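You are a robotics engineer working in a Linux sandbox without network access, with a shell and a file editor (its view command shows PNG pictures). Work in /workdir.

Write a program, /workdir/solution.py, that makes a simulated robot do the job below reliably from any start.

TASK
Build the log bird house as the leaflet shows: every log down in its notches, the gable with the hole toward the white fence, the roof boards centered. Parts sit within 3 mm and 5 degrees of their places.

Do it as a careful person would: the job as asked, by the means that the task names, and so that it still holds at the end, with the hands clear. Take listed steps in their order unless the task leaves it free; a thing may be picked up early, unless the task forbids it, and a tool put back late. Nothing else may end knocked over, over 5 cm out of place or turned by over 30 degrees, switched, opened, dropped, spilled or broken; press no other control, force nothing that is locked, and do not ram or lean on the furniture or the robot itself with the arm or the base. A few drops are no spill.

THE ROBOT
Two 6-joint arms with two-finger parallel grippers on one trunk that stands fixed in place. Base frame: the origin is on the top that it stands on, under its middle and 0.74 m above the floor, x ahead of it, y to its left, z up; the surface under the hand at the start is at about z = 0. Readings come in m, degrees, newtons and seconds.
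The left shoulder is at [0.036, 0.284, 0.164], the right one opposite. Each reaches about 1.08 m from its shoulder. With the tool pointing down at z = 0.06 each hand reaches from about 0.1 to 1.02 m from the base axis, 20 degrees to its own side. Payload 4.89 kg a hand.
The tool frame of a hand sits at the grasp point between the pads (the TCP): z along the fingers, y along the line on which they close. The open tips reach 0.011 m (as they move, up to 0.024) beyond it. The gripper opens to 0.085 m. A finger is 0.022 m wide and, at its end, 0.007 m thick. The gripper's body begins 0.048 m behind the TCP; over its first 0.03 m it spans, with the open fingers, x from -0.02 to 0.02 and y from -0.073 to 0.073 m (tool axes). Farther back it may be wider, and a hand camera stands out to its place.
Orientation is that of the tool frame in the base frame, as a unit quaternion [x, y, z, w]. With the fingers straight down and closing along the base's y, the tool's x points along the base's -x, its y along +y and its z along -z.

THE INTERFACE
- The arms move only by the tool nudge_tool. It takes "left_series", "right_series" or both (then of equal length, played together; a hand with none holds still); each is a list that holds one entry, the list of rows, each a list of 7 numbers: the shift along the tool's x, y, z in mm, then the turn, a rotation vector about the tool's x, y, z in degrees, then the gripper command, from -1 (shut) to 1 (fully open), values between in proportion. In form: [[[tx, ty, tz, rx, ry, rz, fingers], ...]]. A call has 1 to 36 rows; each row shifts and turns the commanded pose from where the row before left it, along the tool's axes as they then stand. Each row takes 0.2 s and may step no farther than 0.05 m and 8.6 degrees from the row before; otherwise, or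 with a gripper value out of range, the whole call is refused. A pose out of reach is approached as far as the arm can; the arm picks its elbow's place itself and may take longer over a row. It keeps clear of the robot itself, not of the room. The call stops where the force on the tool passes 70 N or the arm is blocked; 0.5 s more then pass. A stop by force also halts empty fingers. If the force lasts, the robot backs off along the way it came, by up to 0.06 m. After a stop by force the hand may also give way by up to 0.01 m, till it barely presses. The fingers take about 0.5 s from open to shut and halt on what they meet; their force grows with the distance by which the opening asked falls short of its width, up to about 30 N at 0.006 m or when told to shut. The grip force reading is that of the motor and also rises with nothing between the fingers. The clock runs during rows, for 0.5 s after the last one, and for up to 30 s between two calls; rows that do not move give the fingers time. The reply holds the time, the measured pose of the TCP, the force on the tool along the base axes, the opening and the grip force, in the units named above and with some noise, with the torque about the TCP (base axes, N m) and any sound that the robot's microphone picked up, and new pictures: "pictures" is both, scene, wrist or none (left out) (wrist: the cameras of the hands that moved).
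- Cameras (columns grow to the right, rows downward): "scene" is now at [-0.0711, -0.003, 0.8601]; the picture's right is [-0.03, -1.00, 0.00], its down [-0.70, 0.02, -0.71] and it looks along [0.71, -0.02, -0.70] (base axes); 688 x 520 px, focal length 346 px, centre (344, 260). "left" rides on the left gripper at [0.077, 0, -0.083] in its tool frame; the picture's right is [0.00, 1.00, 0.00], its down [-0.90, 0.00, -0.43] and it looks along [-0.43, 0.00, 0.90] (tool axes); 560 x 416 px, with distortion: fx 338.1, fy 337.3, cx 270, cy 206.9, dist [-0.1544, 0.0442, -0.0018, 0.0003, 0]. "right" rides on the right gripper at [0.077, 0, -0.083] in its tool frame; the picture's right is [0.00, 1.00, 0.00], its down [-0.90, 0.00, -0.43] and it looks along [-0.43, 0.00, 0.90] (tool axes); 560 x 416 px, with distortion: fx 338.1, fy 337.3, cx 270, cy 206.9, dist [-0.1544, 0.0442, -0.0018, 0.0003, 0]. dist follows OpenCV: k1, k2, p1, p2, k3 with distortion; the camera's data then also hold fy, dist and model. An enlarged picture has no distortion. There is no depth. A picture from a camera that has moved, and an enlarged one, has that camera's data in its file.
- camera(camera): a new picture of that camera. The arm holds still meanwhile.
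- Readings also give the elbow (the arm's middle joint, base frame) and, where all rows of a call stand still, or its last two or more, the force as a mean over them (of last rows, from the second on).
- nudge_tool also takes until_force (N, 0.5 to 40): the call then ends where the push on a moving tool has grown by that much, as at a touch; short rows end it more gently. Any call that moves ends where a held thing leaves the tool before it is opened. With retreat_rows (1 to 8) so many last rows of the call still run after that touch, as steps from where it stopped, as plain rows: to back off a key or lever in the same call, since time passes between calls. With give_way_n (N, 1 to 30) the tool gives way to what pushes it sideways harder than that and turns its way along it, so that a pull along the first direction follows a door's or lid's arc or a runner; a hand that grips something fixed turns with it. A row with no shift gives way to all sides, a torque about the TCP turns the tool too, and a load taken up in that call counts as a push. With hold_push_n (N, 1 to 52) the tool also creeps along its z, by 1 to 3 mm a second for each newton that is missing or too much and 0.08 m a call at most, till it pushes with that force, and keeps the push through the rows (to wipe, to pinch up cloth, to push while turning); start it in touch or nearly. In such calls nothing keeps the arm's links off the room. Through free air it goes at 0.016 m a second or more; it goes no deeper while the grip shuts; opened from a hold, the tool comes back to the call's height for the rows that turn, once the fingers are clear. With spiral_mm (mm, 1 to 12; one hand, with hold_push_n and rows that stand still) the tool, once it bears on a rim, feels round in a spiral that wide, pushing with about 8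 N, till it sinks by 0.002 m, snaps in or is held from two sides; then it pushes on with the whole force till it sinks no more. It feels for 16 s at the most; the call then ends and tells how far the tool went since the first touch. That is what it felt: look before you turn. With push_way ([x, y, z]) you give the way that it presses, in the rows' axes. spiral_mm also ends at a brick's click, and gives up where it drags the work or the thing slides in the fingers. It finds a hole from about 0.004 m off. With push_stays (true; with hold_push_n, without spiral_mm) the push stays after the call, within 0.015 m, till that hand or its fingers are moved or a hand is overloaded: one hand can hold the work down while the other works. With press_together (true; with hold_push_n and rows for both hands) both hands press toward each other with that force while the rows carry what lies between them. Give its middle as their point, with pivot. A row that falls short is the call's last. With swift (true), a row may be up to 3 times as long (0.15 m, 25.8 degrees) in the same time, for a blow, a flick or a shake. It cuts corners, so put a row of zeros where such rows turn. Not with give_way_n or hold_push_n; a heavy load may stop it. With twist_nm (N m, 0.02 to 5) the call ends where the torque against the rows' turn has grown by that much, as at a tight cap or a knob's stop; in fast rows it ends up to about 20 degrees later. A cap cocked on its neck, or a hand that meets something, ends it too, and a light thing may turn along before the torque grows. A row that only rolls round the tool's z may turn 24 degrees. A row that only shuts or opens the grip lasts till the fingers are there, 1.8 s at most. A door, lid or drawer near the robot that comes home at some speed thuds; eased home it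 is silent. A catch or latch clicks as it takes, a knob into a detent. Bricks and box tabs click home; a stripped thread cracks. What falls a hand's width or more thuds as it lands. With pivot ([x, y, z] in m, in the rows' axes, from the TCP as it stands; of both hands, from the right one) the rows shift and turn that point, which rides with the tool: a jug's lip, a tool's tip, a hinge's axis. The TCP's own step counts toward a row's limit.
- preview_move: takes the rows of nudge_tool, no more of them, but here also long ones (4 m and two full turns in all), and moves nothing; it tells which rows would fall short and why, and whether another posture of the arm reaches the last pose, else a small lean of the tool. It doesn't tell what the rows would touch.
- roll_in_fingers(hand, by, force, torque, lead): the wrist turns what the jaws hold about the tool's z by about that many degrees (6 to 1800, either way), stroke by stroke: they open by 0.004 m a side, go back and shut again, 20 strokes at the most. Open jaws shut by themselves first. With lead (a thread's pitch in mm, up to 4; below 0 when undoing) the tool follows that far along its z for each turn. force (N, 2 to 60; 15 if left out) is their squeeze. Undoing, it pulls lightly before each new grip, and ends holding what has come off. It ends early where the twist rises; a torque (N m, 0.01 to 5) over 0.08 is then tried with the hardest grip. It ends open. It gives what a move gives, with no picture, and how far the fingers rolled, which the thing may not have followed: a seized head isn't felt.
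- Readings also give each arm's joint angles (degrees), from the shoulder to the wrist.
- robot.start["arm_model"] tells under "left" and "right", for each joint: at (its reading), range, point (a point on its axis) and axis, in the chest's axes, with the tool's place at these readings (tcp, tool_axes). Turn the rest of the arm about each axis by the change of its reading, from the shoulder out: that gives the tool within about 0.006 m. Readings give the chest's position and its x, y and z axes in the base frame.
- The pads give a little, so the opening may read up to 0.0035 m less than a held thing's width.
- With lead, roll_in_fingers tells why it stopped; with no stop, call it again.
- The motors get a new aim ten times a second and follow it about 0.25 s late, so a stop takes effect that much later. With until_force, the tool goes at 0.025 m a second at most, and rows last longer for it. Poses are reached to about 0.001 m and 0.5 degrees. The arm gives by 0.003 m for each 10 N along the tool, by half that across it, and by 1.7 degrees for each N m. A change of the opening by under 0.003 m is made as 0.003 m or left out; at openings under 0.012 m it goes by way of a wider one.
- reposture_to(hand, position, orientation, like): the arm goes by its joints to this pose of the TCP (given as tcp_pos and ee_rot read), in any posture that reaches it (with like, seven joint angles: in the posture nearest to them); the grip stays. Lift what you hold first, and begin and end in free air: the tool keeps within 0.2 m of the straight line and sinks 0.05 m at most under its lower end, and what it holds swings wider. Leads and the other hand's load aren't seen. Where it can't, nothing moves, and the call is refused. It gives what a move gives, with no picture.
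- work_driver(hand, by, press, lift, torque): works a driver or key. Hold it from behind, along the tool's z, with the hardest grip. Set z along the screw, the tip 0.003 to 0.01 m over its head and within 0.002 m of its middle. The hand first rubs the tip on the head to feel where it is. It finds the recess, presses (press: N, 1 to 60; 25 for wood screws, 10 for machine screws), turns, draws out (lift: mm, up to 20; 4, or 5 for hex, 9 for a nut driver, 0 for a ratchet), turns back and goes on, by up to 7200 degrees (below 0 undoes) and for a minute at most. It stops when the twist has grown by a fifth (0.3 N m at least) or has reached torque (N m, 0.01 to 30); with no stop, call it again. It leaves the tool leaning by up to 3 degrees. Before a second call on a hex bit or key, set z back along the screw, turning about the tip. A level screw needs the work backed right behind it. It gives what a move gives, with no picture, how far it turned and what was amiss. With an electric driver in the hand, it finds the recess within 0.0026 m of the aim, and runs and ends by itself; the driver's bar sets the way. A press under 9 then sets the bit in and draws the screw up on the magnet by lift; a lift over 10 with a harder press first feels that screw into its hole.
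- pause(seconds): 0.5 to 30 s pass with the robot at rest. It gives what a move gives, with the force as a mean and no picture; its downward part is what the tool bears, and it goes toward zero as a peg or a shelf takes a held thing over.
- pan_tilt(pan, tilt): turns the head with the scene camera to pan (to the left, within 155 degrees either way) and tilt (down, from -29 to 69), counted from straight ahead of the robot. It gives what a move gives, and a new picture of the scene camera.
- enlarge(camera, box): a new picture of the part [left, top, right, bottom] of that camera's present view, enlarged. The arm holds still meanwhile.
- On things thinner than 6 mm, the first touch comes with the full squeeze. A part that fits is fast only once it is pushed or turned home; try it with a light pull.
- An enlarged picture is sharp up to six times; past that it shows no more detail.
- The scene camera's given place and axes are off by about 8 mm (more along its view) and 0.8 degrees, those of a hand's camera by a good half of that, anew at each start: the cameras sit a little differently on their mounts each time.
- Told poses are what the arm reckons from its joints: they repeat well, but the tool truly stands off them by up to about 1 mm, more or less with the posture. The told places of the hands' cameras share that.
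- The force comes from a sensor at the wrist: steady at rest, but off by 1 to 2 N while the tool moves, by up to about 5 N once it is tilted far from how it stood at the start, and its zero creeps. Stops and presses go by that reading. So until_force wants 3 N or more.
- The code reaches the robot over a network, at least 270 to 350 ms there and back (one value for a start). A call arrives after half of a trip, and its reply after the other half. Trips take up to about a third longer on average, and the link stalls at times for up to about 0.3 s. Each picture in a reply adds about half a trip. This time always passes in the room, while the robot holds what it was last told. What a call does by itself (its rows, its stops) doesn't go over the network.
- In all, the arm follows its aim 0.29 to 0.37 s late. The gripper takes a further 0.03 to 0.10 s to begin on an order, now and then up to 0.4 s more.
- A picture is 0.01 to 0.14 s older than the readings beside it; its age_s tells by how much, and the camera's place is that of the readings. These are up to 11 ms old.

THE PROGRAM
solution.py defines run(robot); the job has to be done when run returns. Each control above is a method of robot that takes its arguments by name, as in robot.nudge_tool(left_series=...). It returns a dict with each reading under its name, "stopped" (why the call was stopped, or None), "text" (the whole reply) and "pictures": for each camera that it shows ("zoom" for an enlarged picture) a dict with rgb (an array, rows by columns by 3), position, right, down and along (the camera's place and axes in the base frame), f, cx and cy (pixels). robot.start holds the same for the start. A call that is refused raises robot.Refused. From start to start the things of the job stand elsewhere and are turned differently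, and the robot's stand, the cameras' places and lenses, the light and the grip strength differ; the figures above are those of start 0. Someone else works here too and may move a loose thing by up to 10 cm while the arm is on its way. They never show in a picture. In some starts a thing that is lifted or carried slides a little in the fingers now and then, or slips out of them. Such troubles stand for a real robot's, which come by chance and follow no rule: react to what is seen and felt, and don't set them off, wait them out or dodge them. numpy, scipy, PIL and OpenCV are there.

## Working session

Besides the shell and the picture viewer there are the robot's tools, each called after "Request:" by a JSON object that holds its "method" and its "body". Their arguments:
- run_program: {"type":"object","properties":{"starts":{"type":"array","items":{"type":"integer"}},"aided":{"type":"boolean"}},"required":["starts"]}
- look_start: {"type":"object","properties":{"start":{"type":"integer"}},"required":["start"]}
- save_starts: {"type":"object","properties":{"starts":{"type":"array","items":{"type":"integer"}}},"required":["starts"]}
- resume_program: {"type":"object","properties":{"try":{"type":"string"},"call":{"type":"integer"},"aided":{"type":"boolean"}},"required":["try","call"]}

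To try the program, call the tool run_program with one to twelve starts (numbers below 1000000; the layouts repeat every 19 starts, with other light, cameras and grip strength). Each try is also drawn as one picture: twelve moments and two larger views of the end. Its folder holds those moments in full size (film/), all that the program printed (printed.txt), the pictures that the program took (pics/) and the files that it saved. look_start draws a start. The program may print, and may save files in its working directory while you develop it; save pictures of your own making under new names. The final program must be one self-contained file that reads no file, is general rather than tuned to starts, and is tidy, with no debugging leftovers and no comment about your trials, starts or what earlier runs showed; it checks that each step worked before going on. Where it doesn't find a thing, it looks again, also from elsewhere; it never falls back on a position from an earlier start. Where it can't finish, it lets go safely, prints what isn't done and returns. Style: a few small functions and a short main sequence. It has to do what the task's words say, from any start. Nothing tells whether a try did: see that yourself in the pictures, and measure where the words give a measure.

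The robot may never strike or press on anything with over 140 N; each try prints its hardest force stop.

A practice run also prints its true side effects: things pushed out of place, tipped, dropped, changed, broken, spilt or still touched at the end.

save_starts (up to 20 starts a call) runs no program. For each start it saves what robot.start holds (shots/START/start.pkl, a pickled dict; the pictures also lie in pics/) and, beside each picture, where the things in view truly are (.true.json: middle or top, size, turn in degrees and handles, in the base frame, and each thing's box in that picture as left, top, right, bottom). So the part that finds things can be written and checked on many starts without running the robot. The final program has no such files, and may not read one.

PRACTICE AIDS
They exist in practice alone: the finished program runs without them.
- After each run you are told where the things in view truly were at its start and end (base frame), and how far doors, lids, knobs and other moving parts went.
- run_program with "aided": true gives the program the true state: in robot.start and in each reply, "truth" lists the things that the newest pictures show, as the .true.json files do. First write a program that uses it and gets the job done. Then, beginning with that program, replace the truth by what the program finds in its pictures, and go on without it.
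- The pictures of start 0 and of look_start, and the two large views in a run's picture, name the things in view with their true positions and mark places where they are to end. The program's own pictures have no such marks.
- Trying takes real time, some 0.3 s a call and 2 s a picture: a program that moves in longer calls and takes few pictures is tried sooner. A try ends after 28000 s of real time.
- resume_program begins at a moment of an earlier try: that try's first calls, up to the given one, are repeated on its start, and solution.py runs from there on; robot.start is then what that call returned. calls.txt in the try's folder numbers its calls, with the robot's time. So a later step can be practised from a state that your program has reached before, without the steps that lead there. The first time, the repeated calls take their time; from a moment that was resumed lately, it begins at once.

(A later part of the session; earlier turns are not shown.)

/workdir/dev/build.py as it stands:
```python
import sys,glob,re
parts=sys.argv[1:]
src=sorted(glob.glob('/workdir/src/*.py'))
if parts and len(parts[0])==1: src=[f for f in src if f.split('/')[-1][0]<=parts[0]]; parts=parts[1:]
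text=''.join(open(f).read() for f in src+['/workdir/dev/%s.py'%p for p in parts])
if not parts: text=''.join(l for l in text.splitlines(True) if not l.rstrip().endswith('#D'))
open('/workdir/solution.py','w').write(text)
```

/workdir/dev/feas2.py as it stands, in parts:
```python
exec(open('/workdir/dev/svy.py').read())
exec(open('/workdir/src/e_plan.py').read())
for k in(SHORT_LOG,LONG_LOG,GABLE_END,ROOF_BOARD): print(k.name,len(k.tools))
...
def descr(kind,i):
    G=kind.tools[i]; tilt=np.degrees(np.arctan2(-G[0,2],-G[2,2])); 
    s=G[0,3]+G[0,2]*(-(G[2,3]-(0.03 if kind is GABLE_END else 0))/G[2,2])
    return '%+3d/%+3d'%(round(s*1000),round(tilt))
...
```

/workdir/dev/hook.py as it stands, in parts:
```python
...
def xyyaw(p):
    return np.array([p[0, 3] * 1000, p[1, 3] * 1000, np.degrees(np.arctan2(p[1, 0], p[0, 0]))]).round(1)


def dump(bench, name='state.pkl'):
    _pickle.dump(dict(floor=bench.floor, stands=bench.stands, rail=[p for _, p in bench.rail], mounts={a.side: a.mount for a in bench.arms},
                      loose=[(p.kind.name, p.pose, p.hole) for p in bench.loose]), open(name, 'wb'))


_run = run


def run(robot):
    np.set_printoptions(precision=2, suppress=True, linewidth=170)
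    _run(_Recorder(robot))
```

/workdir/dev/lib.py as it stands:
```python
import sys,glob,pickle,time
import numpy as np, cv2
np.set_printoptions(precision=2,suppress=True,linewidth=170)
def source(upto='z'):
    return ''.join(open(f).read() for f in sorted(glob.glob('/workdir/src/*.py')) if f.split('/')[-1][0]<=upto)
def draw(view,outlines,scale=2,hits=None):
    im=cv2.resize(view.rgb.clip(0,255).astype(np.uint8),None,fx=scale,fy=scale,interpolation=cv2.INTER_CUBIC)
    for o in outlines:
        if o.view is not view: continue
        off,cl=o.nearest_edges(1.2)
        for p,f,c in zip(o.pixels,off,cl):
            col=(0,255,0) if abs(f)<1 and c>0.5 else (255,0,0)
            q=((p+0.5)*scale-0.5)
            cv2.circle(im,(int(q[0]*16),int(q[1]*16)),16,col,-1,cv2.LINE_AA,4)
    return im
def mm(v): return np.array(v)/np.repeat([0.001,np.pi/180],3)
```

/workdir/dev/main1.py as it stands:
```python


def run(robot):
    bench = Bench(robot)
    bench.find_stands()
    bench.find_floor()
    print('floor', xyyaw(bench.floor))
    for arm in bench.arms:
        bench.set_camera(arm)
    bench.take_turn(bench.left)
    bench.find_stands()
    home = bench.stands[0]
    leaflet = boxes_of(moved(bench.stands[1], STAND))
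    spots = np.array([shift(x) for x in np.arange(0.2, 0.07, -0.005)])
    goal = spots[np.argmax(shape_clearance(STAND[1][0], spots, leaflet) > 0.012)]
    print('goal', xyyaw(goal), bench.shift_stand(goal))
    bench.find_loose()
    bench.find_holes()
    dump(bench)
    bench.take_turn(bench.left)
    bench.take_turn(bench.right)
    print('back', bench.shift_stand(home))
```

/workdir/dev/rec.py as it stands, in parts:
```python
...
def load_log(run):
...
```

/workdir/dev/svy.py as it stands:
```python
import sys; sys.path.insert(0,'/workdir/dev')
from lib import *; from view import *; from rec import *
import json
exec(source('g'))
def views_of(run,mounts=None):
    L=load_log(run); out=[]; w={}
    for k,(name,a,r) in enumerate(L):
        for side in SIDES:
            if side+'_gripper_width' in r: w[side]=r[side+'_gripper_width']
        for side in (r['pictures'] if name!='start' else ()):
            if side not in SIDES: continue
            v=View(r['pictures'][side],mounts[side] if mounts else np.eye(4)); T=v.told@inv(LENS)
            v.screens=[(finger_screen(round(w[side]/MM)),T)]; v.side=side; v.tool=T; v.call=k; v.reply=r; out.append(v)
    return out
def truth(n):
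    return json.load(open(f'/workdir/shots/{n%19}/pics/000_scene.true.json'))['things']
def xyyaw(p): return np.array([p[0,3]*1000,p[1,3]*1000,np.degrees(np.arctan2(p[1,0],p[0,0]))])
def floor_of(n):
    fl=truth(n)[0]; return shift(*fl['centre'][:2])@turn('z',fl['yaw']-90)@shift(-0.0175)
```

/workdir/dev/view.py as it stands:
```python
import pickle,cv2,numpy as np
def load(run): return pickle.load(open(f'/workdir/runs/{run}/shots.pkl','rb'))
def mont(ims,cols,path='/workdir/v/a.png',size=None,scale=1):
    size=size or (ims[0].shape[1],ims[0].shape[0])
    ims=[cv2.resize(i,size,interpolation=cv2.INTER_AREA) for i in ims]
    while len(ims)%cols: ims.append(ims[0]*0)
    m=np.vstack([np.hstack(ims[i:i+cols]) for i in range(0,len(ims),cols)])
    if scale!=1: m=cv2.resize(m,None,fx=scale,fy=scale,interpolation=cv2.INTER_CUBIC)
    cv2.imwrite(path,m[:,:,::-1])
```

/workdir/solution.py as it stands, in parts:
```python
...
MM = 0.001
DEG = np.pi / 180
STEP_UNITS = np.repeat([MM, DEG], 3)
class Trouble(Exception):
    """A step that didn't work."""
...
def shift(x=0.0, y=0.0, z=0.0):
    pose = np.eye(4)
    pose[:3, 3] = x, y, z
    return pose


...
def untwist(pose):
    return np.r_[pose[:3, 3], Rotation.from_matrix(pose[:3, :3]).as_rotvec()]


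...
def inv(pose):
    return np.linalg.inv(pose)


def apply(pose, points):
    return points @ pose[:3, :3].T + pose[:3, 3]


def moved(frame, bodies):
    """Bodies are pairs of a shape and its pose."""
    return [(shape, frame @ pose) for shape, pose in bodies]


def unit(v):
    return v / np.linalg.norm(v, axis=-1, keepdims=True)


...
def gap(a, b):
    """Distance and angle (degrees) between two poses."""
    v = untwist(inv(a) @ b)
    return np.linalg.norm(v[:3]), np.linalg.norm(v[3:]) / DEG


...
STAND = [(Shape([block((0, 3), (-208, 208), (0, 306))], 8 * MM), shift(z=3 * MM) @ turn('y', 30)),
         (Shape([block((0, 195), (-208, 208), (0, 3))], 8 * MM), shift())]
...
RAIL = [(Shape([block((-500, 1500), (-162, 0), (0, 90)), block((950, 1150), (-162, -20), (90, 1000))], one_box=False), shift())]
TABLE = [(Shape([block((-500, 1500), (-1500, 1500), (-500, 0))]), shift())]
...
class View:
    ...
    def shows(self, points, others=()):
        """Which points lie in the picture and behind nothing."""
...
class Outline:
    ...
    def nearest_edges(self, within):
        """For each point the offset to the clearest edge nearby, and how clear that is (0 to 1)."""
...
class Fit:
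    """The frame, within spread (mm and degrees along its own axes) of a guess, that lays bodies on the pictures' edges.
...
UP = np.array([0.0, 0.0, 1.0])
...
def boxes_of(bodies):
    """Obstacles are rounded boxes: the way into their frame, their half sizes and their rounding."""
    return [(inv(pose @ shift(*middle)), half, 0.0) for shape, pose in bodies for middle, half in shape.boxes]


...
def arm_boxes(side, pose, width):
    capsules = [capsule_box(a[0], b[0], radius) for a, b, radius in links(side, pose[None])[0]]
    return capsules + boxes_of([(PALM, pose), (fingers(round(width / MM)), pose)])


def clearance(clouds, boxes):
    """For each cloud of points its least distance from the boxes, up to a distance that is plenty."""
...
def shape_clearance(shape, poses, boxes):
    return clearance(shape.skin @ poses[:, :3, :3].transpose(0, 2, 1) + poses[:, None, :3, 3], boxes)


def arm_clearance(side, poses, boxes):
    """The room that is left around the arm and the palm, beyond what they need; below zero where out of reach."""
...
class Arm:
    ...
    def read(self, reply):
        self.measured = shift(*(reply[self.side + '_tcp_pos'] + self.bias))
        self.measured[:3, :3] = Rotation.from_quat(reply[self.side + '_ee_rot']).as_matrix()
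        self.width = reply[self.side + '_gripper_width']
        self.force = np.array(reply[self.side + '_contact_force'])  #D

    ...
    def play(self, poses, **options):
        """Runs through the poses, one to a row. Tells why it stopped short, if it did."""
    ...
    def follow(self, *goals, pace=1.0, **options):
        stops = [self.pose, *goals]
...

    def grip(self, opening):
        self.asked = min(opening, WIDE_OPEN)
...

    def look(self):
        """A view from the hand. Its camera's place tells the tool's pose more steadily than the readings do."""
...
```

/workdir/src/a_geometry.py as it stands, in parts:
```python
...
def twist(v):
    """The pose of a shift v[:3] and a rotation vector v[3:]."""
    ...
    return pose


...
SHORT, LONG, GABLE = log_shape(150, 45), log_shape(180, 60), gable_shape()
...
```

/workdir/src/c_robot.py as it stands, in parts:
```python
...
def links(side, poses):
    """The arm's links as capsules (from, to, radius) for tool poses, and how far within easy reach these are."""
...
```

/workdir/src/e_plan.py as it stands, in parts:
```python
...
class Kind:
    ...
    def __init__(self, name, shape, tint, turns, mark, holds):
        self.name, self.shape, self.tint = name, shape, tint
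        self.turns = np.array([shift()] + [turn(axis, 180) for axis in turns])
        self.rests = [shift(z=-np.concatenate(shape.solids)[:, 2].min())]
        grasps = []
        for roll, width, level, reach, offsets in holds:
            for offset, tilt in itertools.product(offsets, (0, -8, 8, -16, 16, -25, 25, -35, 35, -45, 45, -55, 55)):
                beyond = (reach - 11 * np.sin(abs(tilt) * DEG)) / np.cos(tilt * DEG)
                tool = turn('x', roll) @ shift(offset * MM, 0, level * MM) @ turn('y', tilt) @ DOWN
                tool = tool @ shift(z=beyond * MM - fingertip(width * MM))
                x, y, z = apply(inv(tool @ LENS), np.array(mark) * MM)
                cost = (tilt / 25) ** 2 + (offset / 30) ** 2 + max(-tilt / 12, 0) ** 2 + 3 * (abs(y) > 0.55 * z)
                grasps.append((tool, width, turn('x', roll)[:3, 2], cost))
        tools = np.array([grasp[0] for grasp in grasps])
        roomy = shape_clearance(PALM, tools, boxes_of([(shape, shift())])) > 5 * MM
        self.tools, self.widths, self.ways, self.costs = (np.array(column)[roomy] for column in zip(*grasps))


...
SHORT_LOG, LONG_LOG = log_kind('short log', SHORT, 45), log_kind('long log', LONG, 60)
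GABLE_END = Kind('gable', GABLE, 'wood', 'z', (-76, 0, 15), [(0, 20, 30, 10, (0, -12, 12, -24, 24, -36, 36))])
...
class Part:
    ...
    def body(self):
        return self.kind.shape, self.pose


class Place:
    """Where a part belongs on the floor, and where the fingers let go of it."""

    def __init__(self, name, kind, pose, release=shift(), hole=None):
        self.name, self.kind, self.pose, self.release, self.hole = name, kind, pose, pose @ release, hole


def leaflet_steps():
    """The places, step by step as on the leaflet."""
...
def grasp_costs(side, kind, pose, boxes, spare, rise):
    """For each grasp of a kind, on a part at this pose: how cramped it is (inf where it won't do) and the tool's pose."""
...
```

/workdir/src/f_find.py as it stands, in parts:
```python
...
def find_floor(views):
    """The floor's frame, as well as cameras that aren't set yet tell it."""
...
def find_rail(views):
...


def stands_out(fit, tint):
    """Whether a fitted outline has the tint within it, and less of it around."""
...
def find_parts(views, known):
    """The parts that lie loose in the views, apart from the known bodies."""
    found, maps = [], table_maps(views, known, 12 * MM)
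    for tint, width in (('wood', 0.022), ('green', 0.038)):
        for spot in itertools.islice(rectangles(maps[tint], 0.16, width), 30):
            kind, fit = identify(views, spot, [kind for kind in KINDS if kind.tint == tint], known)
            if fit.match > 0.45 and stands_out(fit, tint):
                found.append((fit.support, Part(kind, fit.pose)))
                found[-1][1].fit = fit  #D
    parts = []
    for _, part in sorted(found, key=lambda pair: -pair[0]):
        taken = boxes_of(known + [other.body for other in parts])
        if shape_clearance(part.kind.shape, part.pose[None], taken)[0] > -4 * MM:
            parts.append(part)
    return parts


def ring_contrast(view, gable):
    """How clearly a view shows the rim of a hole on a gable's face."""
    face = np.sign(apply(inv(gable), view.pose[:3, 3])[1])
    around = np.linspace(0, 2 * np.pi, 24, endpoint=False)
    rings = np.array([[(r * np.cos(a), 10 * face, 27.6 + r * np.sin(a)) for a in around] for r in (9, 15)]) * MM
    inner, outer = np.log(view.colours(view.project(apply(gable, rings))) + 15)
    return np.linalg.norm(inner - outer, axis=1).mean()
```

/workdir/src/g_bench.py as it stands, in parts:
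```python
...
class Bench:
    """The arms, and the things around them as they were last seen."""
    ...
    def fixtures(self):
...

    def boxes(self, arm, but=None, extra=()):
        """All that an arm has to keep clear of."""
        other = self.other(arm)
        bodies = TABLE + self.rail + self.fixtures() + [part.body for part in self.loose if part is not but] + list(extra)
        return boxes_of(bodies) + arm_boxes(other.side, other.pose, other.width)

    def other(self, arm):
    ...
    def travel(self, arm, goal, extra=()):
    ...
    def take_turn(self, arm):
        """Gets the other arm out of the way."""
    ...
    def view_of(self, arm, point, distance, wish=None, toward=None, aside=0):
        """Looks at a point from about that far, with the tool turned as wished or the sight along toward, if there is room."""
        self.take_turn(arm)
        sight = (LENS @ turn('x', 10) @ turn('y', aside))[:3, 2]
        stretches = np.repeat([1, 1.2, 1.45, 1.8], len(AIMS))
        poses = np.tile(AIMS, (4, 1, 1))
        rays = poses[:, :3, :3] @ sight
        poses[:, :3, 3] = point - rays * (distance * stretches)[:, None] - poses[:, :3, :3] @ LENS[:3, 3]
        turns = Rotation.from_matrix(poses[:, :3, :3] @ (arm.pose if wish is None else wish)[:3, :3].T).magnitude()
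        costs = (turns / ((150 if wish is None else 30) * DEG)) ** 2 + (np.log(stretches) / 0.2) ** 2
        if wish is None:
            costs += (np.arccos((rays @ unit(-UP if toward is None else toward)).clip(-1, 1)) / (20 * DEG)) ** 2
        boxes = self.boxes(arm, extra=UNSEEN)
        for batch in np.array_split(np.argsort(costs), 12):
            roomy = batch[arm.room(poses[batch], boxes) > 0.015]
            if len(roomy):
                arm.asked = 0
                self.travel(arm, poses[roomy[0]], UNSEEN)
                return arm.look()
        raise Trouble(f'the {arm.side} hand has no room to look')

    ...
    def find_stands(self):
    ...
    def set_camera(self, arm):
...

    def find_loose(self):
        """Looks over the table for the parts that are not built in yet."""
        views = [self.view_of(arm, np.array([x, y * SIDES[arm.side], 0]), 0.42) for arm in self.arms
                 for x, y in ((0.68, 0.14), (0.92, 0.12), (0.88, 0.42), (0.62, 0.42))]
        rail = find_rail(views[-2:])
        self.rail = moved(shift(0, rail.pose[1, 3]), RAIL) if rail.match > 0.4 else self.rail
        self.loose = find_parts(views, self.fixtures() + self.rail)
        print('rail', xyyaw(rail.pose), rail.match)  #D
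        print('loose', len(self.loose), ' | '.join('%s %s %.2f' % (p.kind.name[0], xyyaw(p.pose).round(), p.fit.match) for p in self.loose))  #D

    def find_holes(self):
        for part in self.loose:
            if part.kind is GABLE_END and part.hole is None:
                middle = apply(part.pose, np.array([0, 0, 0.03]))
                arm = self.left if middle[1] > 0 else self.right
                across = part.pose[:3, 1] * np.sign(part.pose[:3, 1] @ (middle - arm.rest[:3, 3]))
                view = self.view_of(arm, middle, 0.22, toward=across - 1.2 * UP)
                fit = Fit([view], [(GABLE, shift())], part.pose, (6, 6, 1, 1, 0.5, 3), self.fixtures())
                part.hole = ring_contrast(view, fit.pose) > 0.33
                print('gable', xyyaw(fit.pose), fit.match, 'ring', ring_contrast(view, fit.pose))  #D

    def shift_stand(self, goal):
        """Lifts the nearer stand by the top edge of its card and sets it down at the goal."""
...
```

View /workdir/v/a.png

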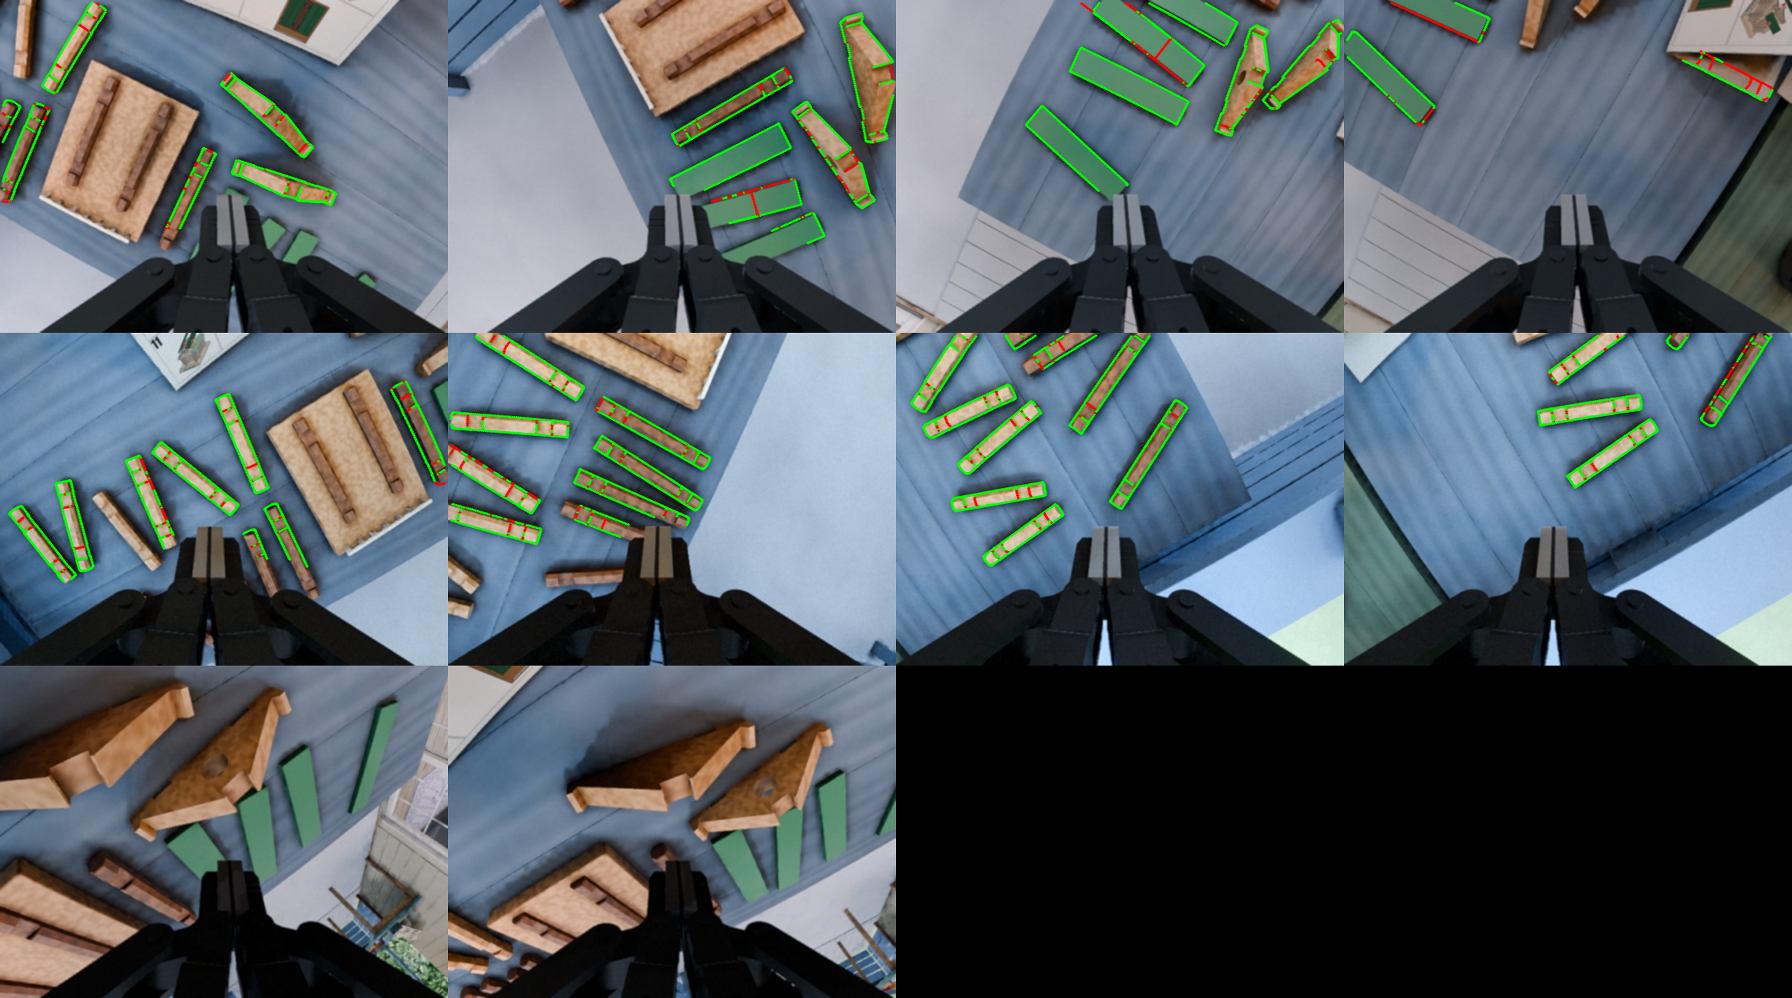

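```bash
cd /workdir; python3 - <<'E'
p='/workdir/src/f_find.py'; s=open(p).read()
s=s.replace('''        taken = boxes_of(known + [other.body for other in parts])
        if shape_clearance(part.kind.shape, part.pose[None], taken)[0] > -4 * MM:
            parts.append(part)
''','''        if not part.runs_into(known + [other.body for other in parts]):
            parts.append(part)
''')
s=s.replace('''    return np.linalg.norm(inner - outer, axis=1).mean()''','''    return np.median(np.linalg.norm(inner - outer, axis=1))''')
open(p,'w').write(s)

p='/workdir/src/e_plan.py'; s=open(p).read()
s=s.replace('''        return self.kind.shape, self.pose
''','''        return self.kind.shape, self.pose

    @property
    def spine(self):
        return apply(self.pose, self.kind.spine)

    def runs_into(self, bodies):
        return clearance(self.spine[None], boxes_of(bodies))[0] < 2 * MM
''')
s=s.replace('''        self.rests = [shift(z=-np.concatenate(shape.solids)[:, 2].min())]
''','''        corners = np.concatenate(shape.solids)
        self.rests = [shift(z=-corners[:, 2].min())]
        self.spine = np.linspace(-0.95, 0.95, 9)[:, None] * (corners[:, 0].max(), 0, 0) + UP * (corners[:, 2].min() + 4.5 * MM)
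''')
s=s.replace('''class Place:''','''class Place:''')
open(p,'w').write(s)

p='/workdir/src/g_bench.py'; s=open(p).read()
s=s.replace('''    def boxes(self, arm, but=None, extra=()):
        """All that an arm has to keep clear of."""
        other = self.other(arm)
        bodies = TABLE + self.rail + self.fixtures() + [part.body for part in self.loose if part is not but] + list(extra)
        return boxes_of(bodies) + arm_boxes(other.side, other.pose, other.width)
''','''    def bodies(self, but=None):
        return self.fixtures() + [part.body for part in self.loose if part is not but]

    def boxes(self, arm, but=None, extra=(), resting=False):
        """All that an arm has to keep clear of, the other arm included, as it stands or at rest."""
        other = self.other(arm)
        bodies = TABLE + self.rail + self.bodies(but) + list(extra)
        return boxes_of(bodies) + arm_boxes(other.side, other.rest if resting else other.pose, other.width)
''')
i=s.index('    def find_loose('); j=s.index('    def find_holes(')
s=s[:i]+'''    def nearer(self, point):
        return self.left if point[1] > 0 else self.right

    def find_loose(self, spots):
        """Looks at spots of the table, and notes the parts that lie loose there."""
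        views = [self.view_of(self.nearer(spot), spot, 0.45, toward=-UP) for spot in spots]
        if not self.rail:
            rail = find_rail(views)
            self.rail = moved(shift(0, rail.pose[1, 3]), RAIL) if rail.match > 0.4 else []
            print('rail', xyyaw(rail.pose), rail.match)  #D
        known = self.fixtures() + self.rail

        def shown(part):
            return any(view.shows(part.spine + UP * 0.02, known).all() for view in views)

        found = find_parts(views, known)
        for part in found:
            if not shown(part) and not any(old.matches(part) for old in self.loose):
                views.append(self.view_of(self.nearer(part.pose[:3, 3]), part.pose[:3, 3], 0.35, toward=-UP))
        found = [part for part in find_parts(views, known) if shown(part)] if len(views) > len(spots) else list(filter(shown, found))
        for part, old in itertools.product(found, self.loose):
            part.hole = old.hole if old.matches(part) else part.hole
        self.loose = found + [old for old in self.loose if not shown(old) and not old.runs_into([part.body for part in found])]
        print('loose', len(views), len(self.loose), ' | '.join('%s %s %.2f' % (p.kind.name[0], xyyaw(p.pose).round(), p.fit.match) for p in found))  #D

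'''+s[j:]
s=s.replace("arm = self.left if middle[1] > 0 else self.right\n","arm = self.nearer(middle)\n")
s=s.replace("toward=across - 1.2 * UP","toward=across - 0.9 * UP")
s=s.replace("""costs += (np.arccos((rays @ unit(-UP if toward is None else toward)).clip(-1, 1)) / (20 * DEG)) ** 2""","""costs += (np.arccos((rays @ unit(toward)).clip(-1, 1)) / (15 * DEG)) ** 2""")
s=s.replace("ring_contrast(view, fit.pose) > 0.33","ring_contrast(view, fit.pose) > 0.25")
open(p,'w').write(s)
p='/workdir/src/e_plan.py'; s=open(p).read()
s=s.replace('''    def runs_into(''','''    def matches(self, other):
        return other.kind is self.kind and min(np.linalg.norm(self.spine - spine, axis=1).max() for spine in (other.spine, other.spine[::-1])) < 0.03

    def runs_into(''')
open(p,'w').write(s)

open('/workdir/src/h_work.py','w').write('''

# ---------------------------------------------------------------- taking and placing

TAKE_SPARE, TAKE_RISE = 10, 0.065
PUT_SPARE, PUT_RISE = 5, 0.028


def take_costs(bench, arm, part):
    return grasp_costs(arm.side, part.kind, part.pose, bench.boxes(arm, part, resting=True), TAKE_SPARE, TAKE_RISE)


def put_costs(bench, arm, place):
    costs, tools = grasp_costs(arm.side, place.kind, bench.floor @ place.release, bench.boxes(arm, resting=True), PUT_SPARE, PUT_RISE)
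    return np.where(place.kind.ways[:, 2] > 0.99, costs, np.inf), tools


def plan(bench, places):
    """The easiest way to fill one of the places: the arm, the part, the grasp's number and the tool's pose for it, and the place."""
    options = []
    for arm in bench.arms:
        puts = [put_costs(bench, arm, place)[0] for place in places]
        for part in bench.loose:
            if part.kind is places[0].kind:
                takes, tools = take_costs(bench, arm, part)
                for place, put in zip(places, puts):
                    costs = part.kind.costs + takes + put
                    if part.hole == place.hole and np.isfinite(costs.min()):
                        options.append((costs.min(), arm, part, costs.argmin(), tools[costs.argmin()], place))
    if not options:
        raise Trouble(f'no {places[0].kind.name} can be brought to its place')
    return min(options, key=lambda option: option[0])[1:]


def take(bench, arm, part, grasp, tool):
    """Looks at a part from close by, grips it and lifts it."""
    kind, hold = part.kind, inv(tool) @ part.pose
    width = kind.widths[grasp] * MM
    rise = shift(*(tool @ inv(kind.tools[grasp]))[:3, :3] @ kind.ways[grasp] * TAKE_RISE)
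    bench.take_turn(arm)
    arm.asked = width + TAKE_SPARE * MM
    bench.travel(arm, rise @ tool)
    fit = Fit([arm.look()], [(kind.shape, shift())], part.pose, (22, 6, 1, 0.5, 0.5, 3), bench.bodies(part))
    print('  take', arm.side, kind.name, descr(kind, grasp), 'match %.2f' % fit.match, untwist(inv(part.pose) @ fit.pose) / STEP_UNITS)  #D
    if fit.match < 0.5 or not stands_out(fit, kind.tint):
        raise Trouble(f'the {kind.name} is not where it was')
    part.pose = fit.pose
    tool = part.pose @ inv(hold)
    arm.follow(rise @ tool)
    blocked = arm.follow(tool, pace=0.3, until_force=6)
    if not blocked:
        arm.grip(0)
    if blocked or abs(arm.width - width) > 2.5 * MM:
        print('  missed', blocked, arm.width)  #D
        arm.grip(width + TAKE_SPARE * MM)
        arm.follow(rise @ tool, pace=0.5)
        raise Trouble(f'the fingers missed the {kind.name}')
    bench.loose.remove(part)
    arm.part, arm.hold = part, hold
    arm.follow(rise @ tool, pace=0.5)


def check_hold(arm):
    if arm.width < 0.01:
        kind, arm.part = arm.part.kind, None
        raise Trouble(f'the {kind.name} slipped out of the fingers')


def sight(bench, arm):
    """Measures, in one picture, how the part sits in the fingers and where the house stands."""
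    view = arm.look()
    check_hold(arm)
    body = [(arm.part.kind.shape, shift())]
    held = Fit([view], body, arm.pose @ arm.hold, (8, 1.5, 3, 1.5, 4, 1))
    house = Fit([view], bench.house(), bench.floor, (5, 5, 1.5, 0.4, 0.4, 2), moved(held.pose, body))
    print('    held %.2f' % held.match, untwist(inv(arm.pose @ arm.hold) @ held.pose) / STEP_UNITS, (held.doubt / STEP_UNITS)[[0, 2, 4]], 'house %.2f' % house.match, untwist(inv(bench.floor) @ house.pose) / STEP_UNITS, (house.doubt / STEP_UNITS)[[0, 1, 2, 5]])  #D
    note('sight', view, [held, house])  #D
    if held.match < 0.4 or house.match < 0.35:
        raise Trouble('the part or the house is not seen where it should be')
    arm.hold, bench.floor = inv(arm.pose) @ held.pose, house.pose


def put(bench, arm, place):
    """Lowers the held part into its place and lets go of it."""
    kind = place.kind

    def tool(flip, height):
        return bench.floor @ place.release @ shift(z=height) @ flip @ inv(arm.hold)

    check_hold(arm)
    boxes = bench.boxes(arm, resting=True)
    rooms = [arm_clearance(arm.side, np.array([tool(flip, 0), tool(flip, PUT_RISE)]), boxes).min() - (tool(flip, 0)[2, 2] > -0.3) for flip in kind.turns]
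    flip = kind.turns[np.argmax(rooms)]
    bench.travel(arm, tool(flip, PUT_RISE))
    for _ in range(3):
        for height in (0.016, 0.016, 0.016, 0.016):
            sight(bench, arm)
            distance, angle = gap(arm.pose, tool(flip, height))
            if distance < 1 * MM and angle < 0.6:
                break
            arm.follow(tool(flip, height), pace=0.2)
        heights = np.r_[0.016, 0.014, np.arange(0.0125, -0.001, -1.25 * MM)]
        why = arm.play([tool(flip, height) for height in heights], until_force=5)
        short = untwist(inv(bench.floor @ place.release) @ arm.measured @ arm.hold)[2]
        print('    down', why, 'short %.1f' % (short / MM), arm.force)  #D
        if short < 3 * MM:
            break
        arm.follow(tool(flip, 0.016), pace=0.1)
    else:
        raise Trouble(f'the {place.name} does not go down')
    arm.grip(arm.width + PUT_SPARE * MM)
    part, arm.part = arm.part, None
    arm.follow(tool(flip, PUT_RISE), pace=0.3)
    view = arm.look()
    body = [(kind.shape, shift())]
    house = Fit([view], bench.house(), bench.floor, (2, 2, 1, 0.3, 0.3, 1), moved(bench.floor @ place.pose, body))
    seated = Fit([view], body, house.pose @ place.pose, (5, 5, 5, 3, 3, 3), moved(house.pose, bench.house()))
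    print('    seated %.2f' % seated.match, untwist(inv(house.pose @ place.pose) @ seated.pose) / STEP_UNITS, seated.doubt / STEP_UNITS, 'house %.2f' % house.match)  #D
    note('seated', view, [seated, house])  #D
    bench.built.append(place)
''')
open('/workdir/dev/main1.py','w').write('''

def run(robot):
    bench = Bench(robot)
    bench.find_stands()
    bench.find_floor()
    for arm in bench.arms:
        bench.set_camera(arm)
    bench.take_turn(bench.left)
    bench.find_stands()
    home = bench.stands[0]
    leaflet = boxes_of(moved(bench.stands[1], STAND))
    spots = np.array([shift(x) for x in np.arange(0.2, 0.07, -0.005)])
    goal = spots[np.argmax(shape_clearance(STAND[1][0], spots, leaflet) > 0.012)]
    print('goal', xyyaw(goal), bench.shift_stand(goal))
    spots = [np.array([x, y * s, 0]) for s in (1, -1) for x, y in ((0.68, 0.14), (0.92, 0.12), (0.88, 0.42), (0.62, 0.42))]
    bench.find_loose(spots)
    bench.find_holes()
    dump(bench)
    for step in leaflet_steps():
        for attempt in range(6):
            places = [place for place in step if place not in bench.built]
            if not places:
                break
            try:
                arm, part, grasp, tool, place = plan(bench, places)
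                print(place.name, 'call', robot._n)
                take(bench, arm, part, grasp, tool)
                put(bench, arm, place)
            except Trouble as trouble:
                print('TROUBLE', trouble)
                if any(arm.part for arm in bench.arms) or 'brought' in str(trouble):
                    return
                bench.find_loose([part.pose[:3, 3]])
                bench.find_holes()
    bench.take_turn(bench.left)
    bench.take_turn(bench.right)
    print('back', bench.shift_stand(home))
''')
p='/workdir/dev/hook.py'; s=open(p).read()
s=s.replace('''_run = run
''','''def descr(kind, i):
    G = kind.tools[i]
    s = G[0, 3] + G[0, 2] * (-(G[2, 3] - (0.03 if kind is GABLE_END else 0)) / (G[2, 2] or 1e-9))
    return '%+d/%+d' % (round(s * 1000), round(np.degrees(np.arcsin(-G[0, 2]))))


_notes = itertools.count()


def note(name, view, fits):
    im = cv2.resize(view.rgb.clip(0, 255).astype(np.uint8), None, fx=2, fy=2, interpolation=cv2.INTER_CUBIC)
    for fit, good in zip(fits, ((0, 255, 255), (0, 255, 0), (255, 255, 0))):
        for o in fit.outlines:
            if o.view is view:
                for p, f, c in zip(o.pixels, *o.nearest_edges(1.2)):
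                    q = (p + 0.5) * 2 - 0.5
                    cv2.circle(im, (int(q[0] * 16), int(q[1] * 16)), 20, good if abs(f) < 1 and c > 0.5 else (255, 0, 0), -1, cv2.LINE_AA, 4)
    cv2.imwrite('n%03d_%s.jpg' % (next(_notes), name), im[:, :, ::-1])


_run = run
''')
open(p,'w').write(s)
E
python3 dev/build.py h main1 hook; python3 -c "exec(open('/workdir/solution.py').read())"
```

```text
(no output)
```

Request:
{"method": "run_program", "body": {"starts": [0]}}

```text
start 0: the program ran to its end; ended at 363 s after 121 calls; force stops 0; side effects: bell rack leaflet was pushed out of place; bh short1 is still touched; picture: runs/010_start0/film.png
truly, at the start (base frame, m): bird house floor middle [0.824, 0.031, 0.022], turned 93.0 degrees; short log middle [0.71, -0.106, 0.011], turned 174.0 degrees; short log middle [0.721, -0.192, 0.011], turned -159.0 degrees; short log middle [0.738, -0.331, 0.011], turned 7.0 degrees; short log middle [0.719, -0.272, 0.011], turned 171.0 degrees; short log middle [0.685, -0.479, 0.011], turned 5.0 degrees; short log middle [0.687, -0.407, 0.011], turned 159.0 degrees; long log middle [0.907, -0.117, 0.011], turned 178.0 degrees; long log middle [0.926, -0.173, 0.011], turned 173.0 degrees; long log middle [0.919, -0.219, 0.011], turned -180.0 degrees; long log middle [0.918, -0.266, 0.011], turned -179.0 degrees; long log middle [0.921, -0.469, 0.011], turned -152.0 degrees; long log middle [0.929, -0.344, 0.011], turned 25.0 degrees; long log middle [0.835, 0.163, 0.011], turned -176.0 degrees; entrance gable middle [0.73, 0.285, 0.03], turned 102.0 degrees; plain gable middle [0.654, 0.206, 0.03], turned 79.0 degrees
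truly, at the end (base frame, m): bird house floor middle [0.824, 0.031, 0.022], turned 93.0 degrees; short log middle [0.746, 0.027, 0.033], turned -87.0 degrees; short log middle [0.866, 0.034, 0.046], turned 93.0 degrees; short log middle [0.738, -0.331, 0.011], turned 7.0 degrees; short log middle [0.719, -0.272, 0.011], turned 171.0 degrees; short log middle [0.685, -0.479, 0.011], turned 5.0 degrees; short log middle [0.687, -0.407, 0.011], turned 159.0 degrees; long log middle [0.907, -0.117, 0.011], turned 178.0 degrees; long log middle [0.926, -0.173, 0.011], turned 173.0 degrees; long log middle [0.919, -0.219, 0.011], turned -180.0 degrees; long log middle [0.918, -0.266, 0.011], turned -179.0 degrees; long log middle [0.921, -0.469, 0.011], turned -152.0 degrees; long log middle [0.929, -0.344, 0.011], turned 25.0 degrees; long log middle [0.835, 0.163, 0.011], turned -176.0 degrees; entrance gable middle [0.73, 0.285, 0.03], turned 102.0 degrees; plain gable middle [0.654, 0.206, 0.03], turned 79.0 degrees
[0.1  0.08 0.15 0.06]
    held 0.69 [ 0.01  0.04 -0.11  0.06 -0.11  0.02] [0.12 0.31 0.26] house 0.77 [ 0.19 -0.28  0.22  0.12 -0.02 -0.03] [0.11 0.08 0.15 0.06]
    down None short 0.8 [-0.3  0.5  1.6]
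    seated 0.81 [ 0.12  0.35  0.66  0.3  -0.01  0.12] [0.15 0.19 0.39 2.11 0.32 0.1 ] house 0.69
short log in layer 1 call 97
  take left short log +10/+25 match 0.85 [ 2.09 -1.67 -0.21 -0.06 -0.1   0.09]
  [call 103 t=320.5] the left forearm leant on something, up to 4 N
    held 0.61 [ 0.62  0.01  1.    0.05  4.58 -0.17] [0.25 0.39 0.69] house 0.67 [-1.14  0.06 -0.32  0.15  0.1   0.1 ] [0.09 0.07 0.12 0.05]
    held 0.66 [ 0.13 -0.06  0.24  0.05  0.42  0.11] [0.24 0.37 0.66] house 0.69 [ 0.12 -0.02 -0.27 -0.01  0.12 -0.02] [0.1  0.08 0.14 0.07]
  [call 110 t=342.8] stopped in row 13 (left hand): the force on the tool changed by as much as was asked; the commanded pose now lies on the row's line, as far along as the tool got
    down stopped in row 13 (left hand): the force on the tool changed by as much as was asked; the commanded pose now lies on the row's line, as far along as the tool got short 3.9 [ 0.5 -0.3  1.4]
    held 0.69 [-0.02 -0.06  0.12 -0.01  3.93 -0.12] [0.24 0.48 0.71] house 0.68 [-0.09  0.11 -0.09  0.08 -0.14  0.11] [0.1  0.08 0.14 0.07]
    held 0.69 [0.12 0.01 0.16 0.01 0.27 0.01] [0.25 0.48 0.71] house 0.68 [ 0.18 -0.02  0.38  0.1   0.27 -0.11] [0.1  0.08 0.14 0.08]
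  [call 115 t=351.8] stopped in row 10 (left hand): the force on the tool changed by as much as was asked; the commanded pose now lies on the row's line, as far along as the tool got
    down stopped in row 10 (left hand): the force on the tool changed by as much as was asked; the commanded pose now lies on the row's line, as far along as the tool got short 7.6 [ 0.5 -0.2  1.6]
    held 0.67 [-0.25 -0.01 -0.4   0.01  0.78  0.06] [0.25 0.53 0.74] house 0.70 [-0.06  0.05 -0.22  0.03  0.09 -0.03] [0.1  0.08 0.14 0.07]
    held 0.68 [-0.02 -0.    0.08 -0.    0.03  0.01] [0.24 0.52 0.71] house 0.72 [ 0.12 -0.02 -0.02  0.   -0.05  0.08] [0.1  0.08 0.14 0.07]
  [call 120 t=360.9] stopped in row 11 (left hand): the force on the tool changed by as much as was asked; the commanded pose now lies on the row's line, as far along as the tool got
    down stopped in row 11 (left hand): the force on the tool changed by as much as was asked; the commanded pose now lies on the row's line, as far along as the tool got short 6.5 [0.9 0.6 1.2]
TROUBLE the short log in layer 1 does not go down
```

```bash
cd /workdir; cut -c1-260 runs/010_start0/printed.txt | head -24; ls runs/010_start0/*.jpg; cat > dev/mn.py <<'E'
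import sys,glob; sys.path.insert(0,'/workdir/dev')
from view import *
run=sys.argv[1]; ims=[cv2.imread(glob.glob(f'/workdir/runs/{run}/n{int(k):03d}_*.jpg')[0])[:,:,::-1] for k in sys.argv[4:]]
mont(ims,int(sys.argv[2]),scale=float(sys.argv[3]))
E
python3 dev/mn.py 010_start0 2 0.75 1 2 4 6
```

```text
stands [(array([65.5, 30.4, -0. ]), np.float64(0.79)), (array([ 568. ,   58.1, -171.6]), np.float64(0.81))]
calibration 6 [0.82 0.8  0.55 1.54 0.75 0.64] [ 2.88  4.4   0.79  0.    0.25 -0.03]
left mount [-5.66  1.35 -2.44  0.   -0.02  0.16] [806.8  29.6   2.8]
calibration 6 [0.63 0.43 0.57 1.23 0.84 1.33] [-2.29  0.98  0.3   0.07  0.13 -0.04]
right mount [3.29 2.71 0.02 0.26 0.18 0.04] [804.5  30.5   2.8]
stands [(array([59.5, 31.8, -0.1]), np.float64(0.83)), (array([ 562.8,   57.7, -171.7]), np.float64(0.87))]
stand options [np.float64(0.022), np.float64(0.022), np.float64(0.022), np.float64(0.022)]
stands [(array([135.4,  -1.4,  -0.4]), np.float64(0.79)), (array([ 562.5,   58.2, -171.7]), np.float64(0.83))]
goal [135.   0.   0.] True
rail [  -0.  -632.4    0. ] 0.698058326873053
loose 10 19 g [656. 207.  79.] 0.82 | l [ 918. -218.    0.] 0.87 | l [ 924. -172.   -6.] 0.88 | l [ 919. -468.   28.] 0.86 | g [731. 285. -78.] 0.83 | s [ 719. -192.   21.] 0.84 | l [ 917. -265.    1.] 0.80 | s [ 685. -405.  -21.] 0.87 | s [ 736. -330.    7.] 
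gable [654.8 206.5  79.3] 0.8550800185885326 ring 0.18147883
gable [731.5 284.8 -78.3] 0.8725298257130539 ring 0.5014177
short log in layer 1 call 83
  take left short log +0/+0 match 0.87 [ 1.84 -0.68 -0.09  0.04  0.44  0.06]
    held 0.60 [ 0.47  0.27 -0.67 -0.   -0.06  0.08] [0.15 0.34 0.31] house 0.69 [ 2.56 -0.78  1.81  0.01 -0.12  0.08] [0.1  0.08 0.15 0.06]
    held 0.69 [ 0.01  0.04 -0.11  0.06 -0.11  0.02] [0.12 0.31 0.26] house 0.77 [ 0.19 -0.28  0.22  0.12 -0.02 -0.03] [0.11 0.08 0.15 0.06]
    down None short 0.8 [-0.3  0.5  1.6]
    seated 0.81 [ 0.12  0.35  0.66  0.3  -0.01  0.12] [0.15 0.19 0.39 2.11 0.32 0.1 ] house 0.69
short log in layer 1 call 97
  take left short log +10/+25 match 0.85 [ 2.09 -1.67 -0.21 -0.06 -0.1   0.09]
  [call 103 t=320.5] the left forearm leant on something, up to 4 N
    held 0.61 [ 0.62  0.01  1.    0.05  4.58 -0.17] [0.25 0.39 0.69] house 0.67 [-1.14  0.06 -0.32  0.15  0.1   0.1 ] [0.09 0.07 0.12 0.05]
    held 0.66 [ 0.13 -0.06  0.24  0.05  0.42  0.11] [0.24 0.37 0.66] house 0.69 [ 0.12 -0.02 -0.27 -0.01  0.12 -0.02] [0.1  0.08 0.14 0.07]
runs/010_start0/n000_sight.jpg
runs/010_start0/n001_sight.jpg
runs/010_start0/n002_seated.jpg
runs/010_start0/n003_sight.jpg
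runs/010_start0/n004_sight.jpg
runs/010_start0/n005_sight.jpg
runs/010_start0/n006_sight.jpg
runs/010_start0/n007_sight.jpg
runs/010_start0/n008_sight.jpg
```

View /workdir/v/a.png

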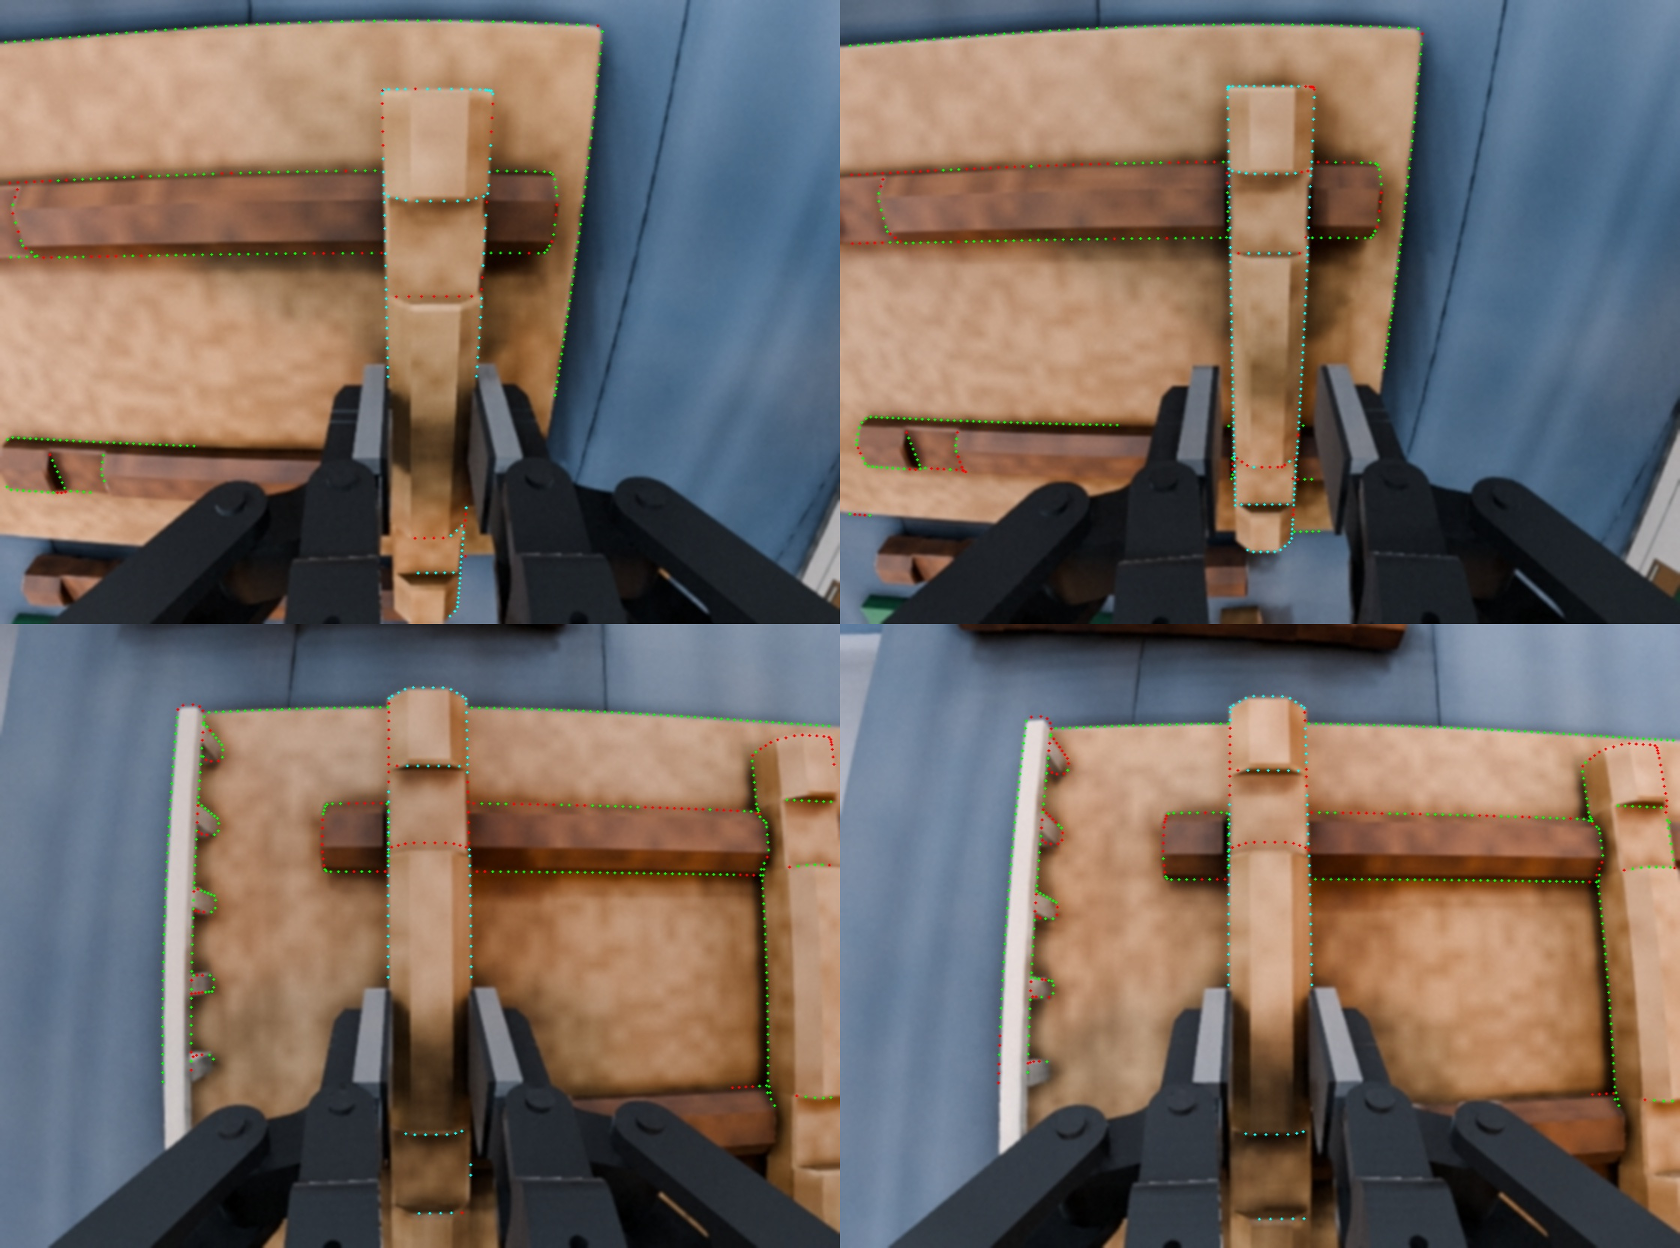

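```bash
cd /workdir; sed -i "s/source('g')/source('h')/" dev/svy.py; cat >> dev/svy.py <<'E'
def state(run): return pickle.load(open(f'/workdir/runs/{run}/state.pkl','rb'))
def tcp(r,side):
    T=shift(*r[side+'_tcp_pos']); T[:3,:3]=Rotation.from_quat(r[side+'_ee_rot']).as_matrix(); return T
def rows_of(L,k,side):
    T=tcp(L[k-1][2],side); out=[T]
    for row in L[k][1][side+'_series'][0]: T=T@twist(np.array(row[:6])*STEP_UNITS); out.append(T)
    return np.array(out)
E
cat > /tmp/m.py <<'E'
exec(open('/workdir/dev/svy.py').read())
run='010_start0'; st=state(run); L=load_log(run)
P=rows_of(L,103,'left'); bx=boxes_of([b for s in st['stands'] for b in moved(s,STAND)])
caps,e=links('left',P)
for i,T in enumerate(P):
    print(i,T[:3,3]*1000,T[:3,2],'ease %.0f'%(e[i]*1000),np.array([clearance(np.linspace(a[i],b[i],30)[None],bx)[0]-r for a,b,r in caps])*1000)
print(L[102][2]['left_joint angles'],L[103][2]['left_joint angles'],L[103][2]['t']-L[102][2]['t'],L[103][2]['left_elbow'])
V=views_of(run,st['mounts']); v=[v for v in V if v.call==104][0]
k=SHORT_LOG; i=[i for i in range(len(k.tools)) if abs(np.degrees(np.arcsin(-k.tools[i][0,2]))-25)<.1 and k.ways[i][2]>.99]
ims=[]
for j in i:
    G=k.tools[j]; s=G[0,3]-G[0,2]*G[2,3]/G[2,2]
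    if abs(s-0.01)<1e-4: hold=inv(G)
for spread in((8,1.5,3,1.5,4,1),(3,1.5,.5,.3,.1,1)):
    f=Fit([v],[(SHORT,shift())],v.tool@hold,spread); print(f.match,mm(untwist(inv(v.tool@hold)@f.pose)))
    ims.append(draw(v,f.outlines,4)[100:1664,900:1400])
ims.append(draw(v,[],4)[100:1664,900:1400])
mont(ims,3,scale=0.8)
E
python3 /tmp/m.py
```

```text
0 [ 704.2 -198.8   30.9] [ 0.41  0.14 -0.9 ] ease 82 [40.   30.   35.   18.62 18.5  10.85 50.  ]
1 [ 704.2 -198.8   30.9] [ 0.41  0.14 -0.9 ] ease 82 [40.   30.   35.   18.62 18.5  10.85 50.  ]
[41.0, 62.0, 0.0, 48.5, 124.0, 111.8, -121.1] [41.1, 62.2, 0.0, 48.3, 123.8, 111.8, -121.0] 1.3999999999999773 [0.3389, 0.1681, 0.363]Traceback (most recent call last):
  File "/tmp/m.py", line 8, in <module>
    V=views_of(run,st['mounts']); v=[v for v in V if v.call==104][0]
                                    ~~~~~~~~~~~~~~~~~~~~~~~~~~~~~^^^
IndexError: list index out of range
```

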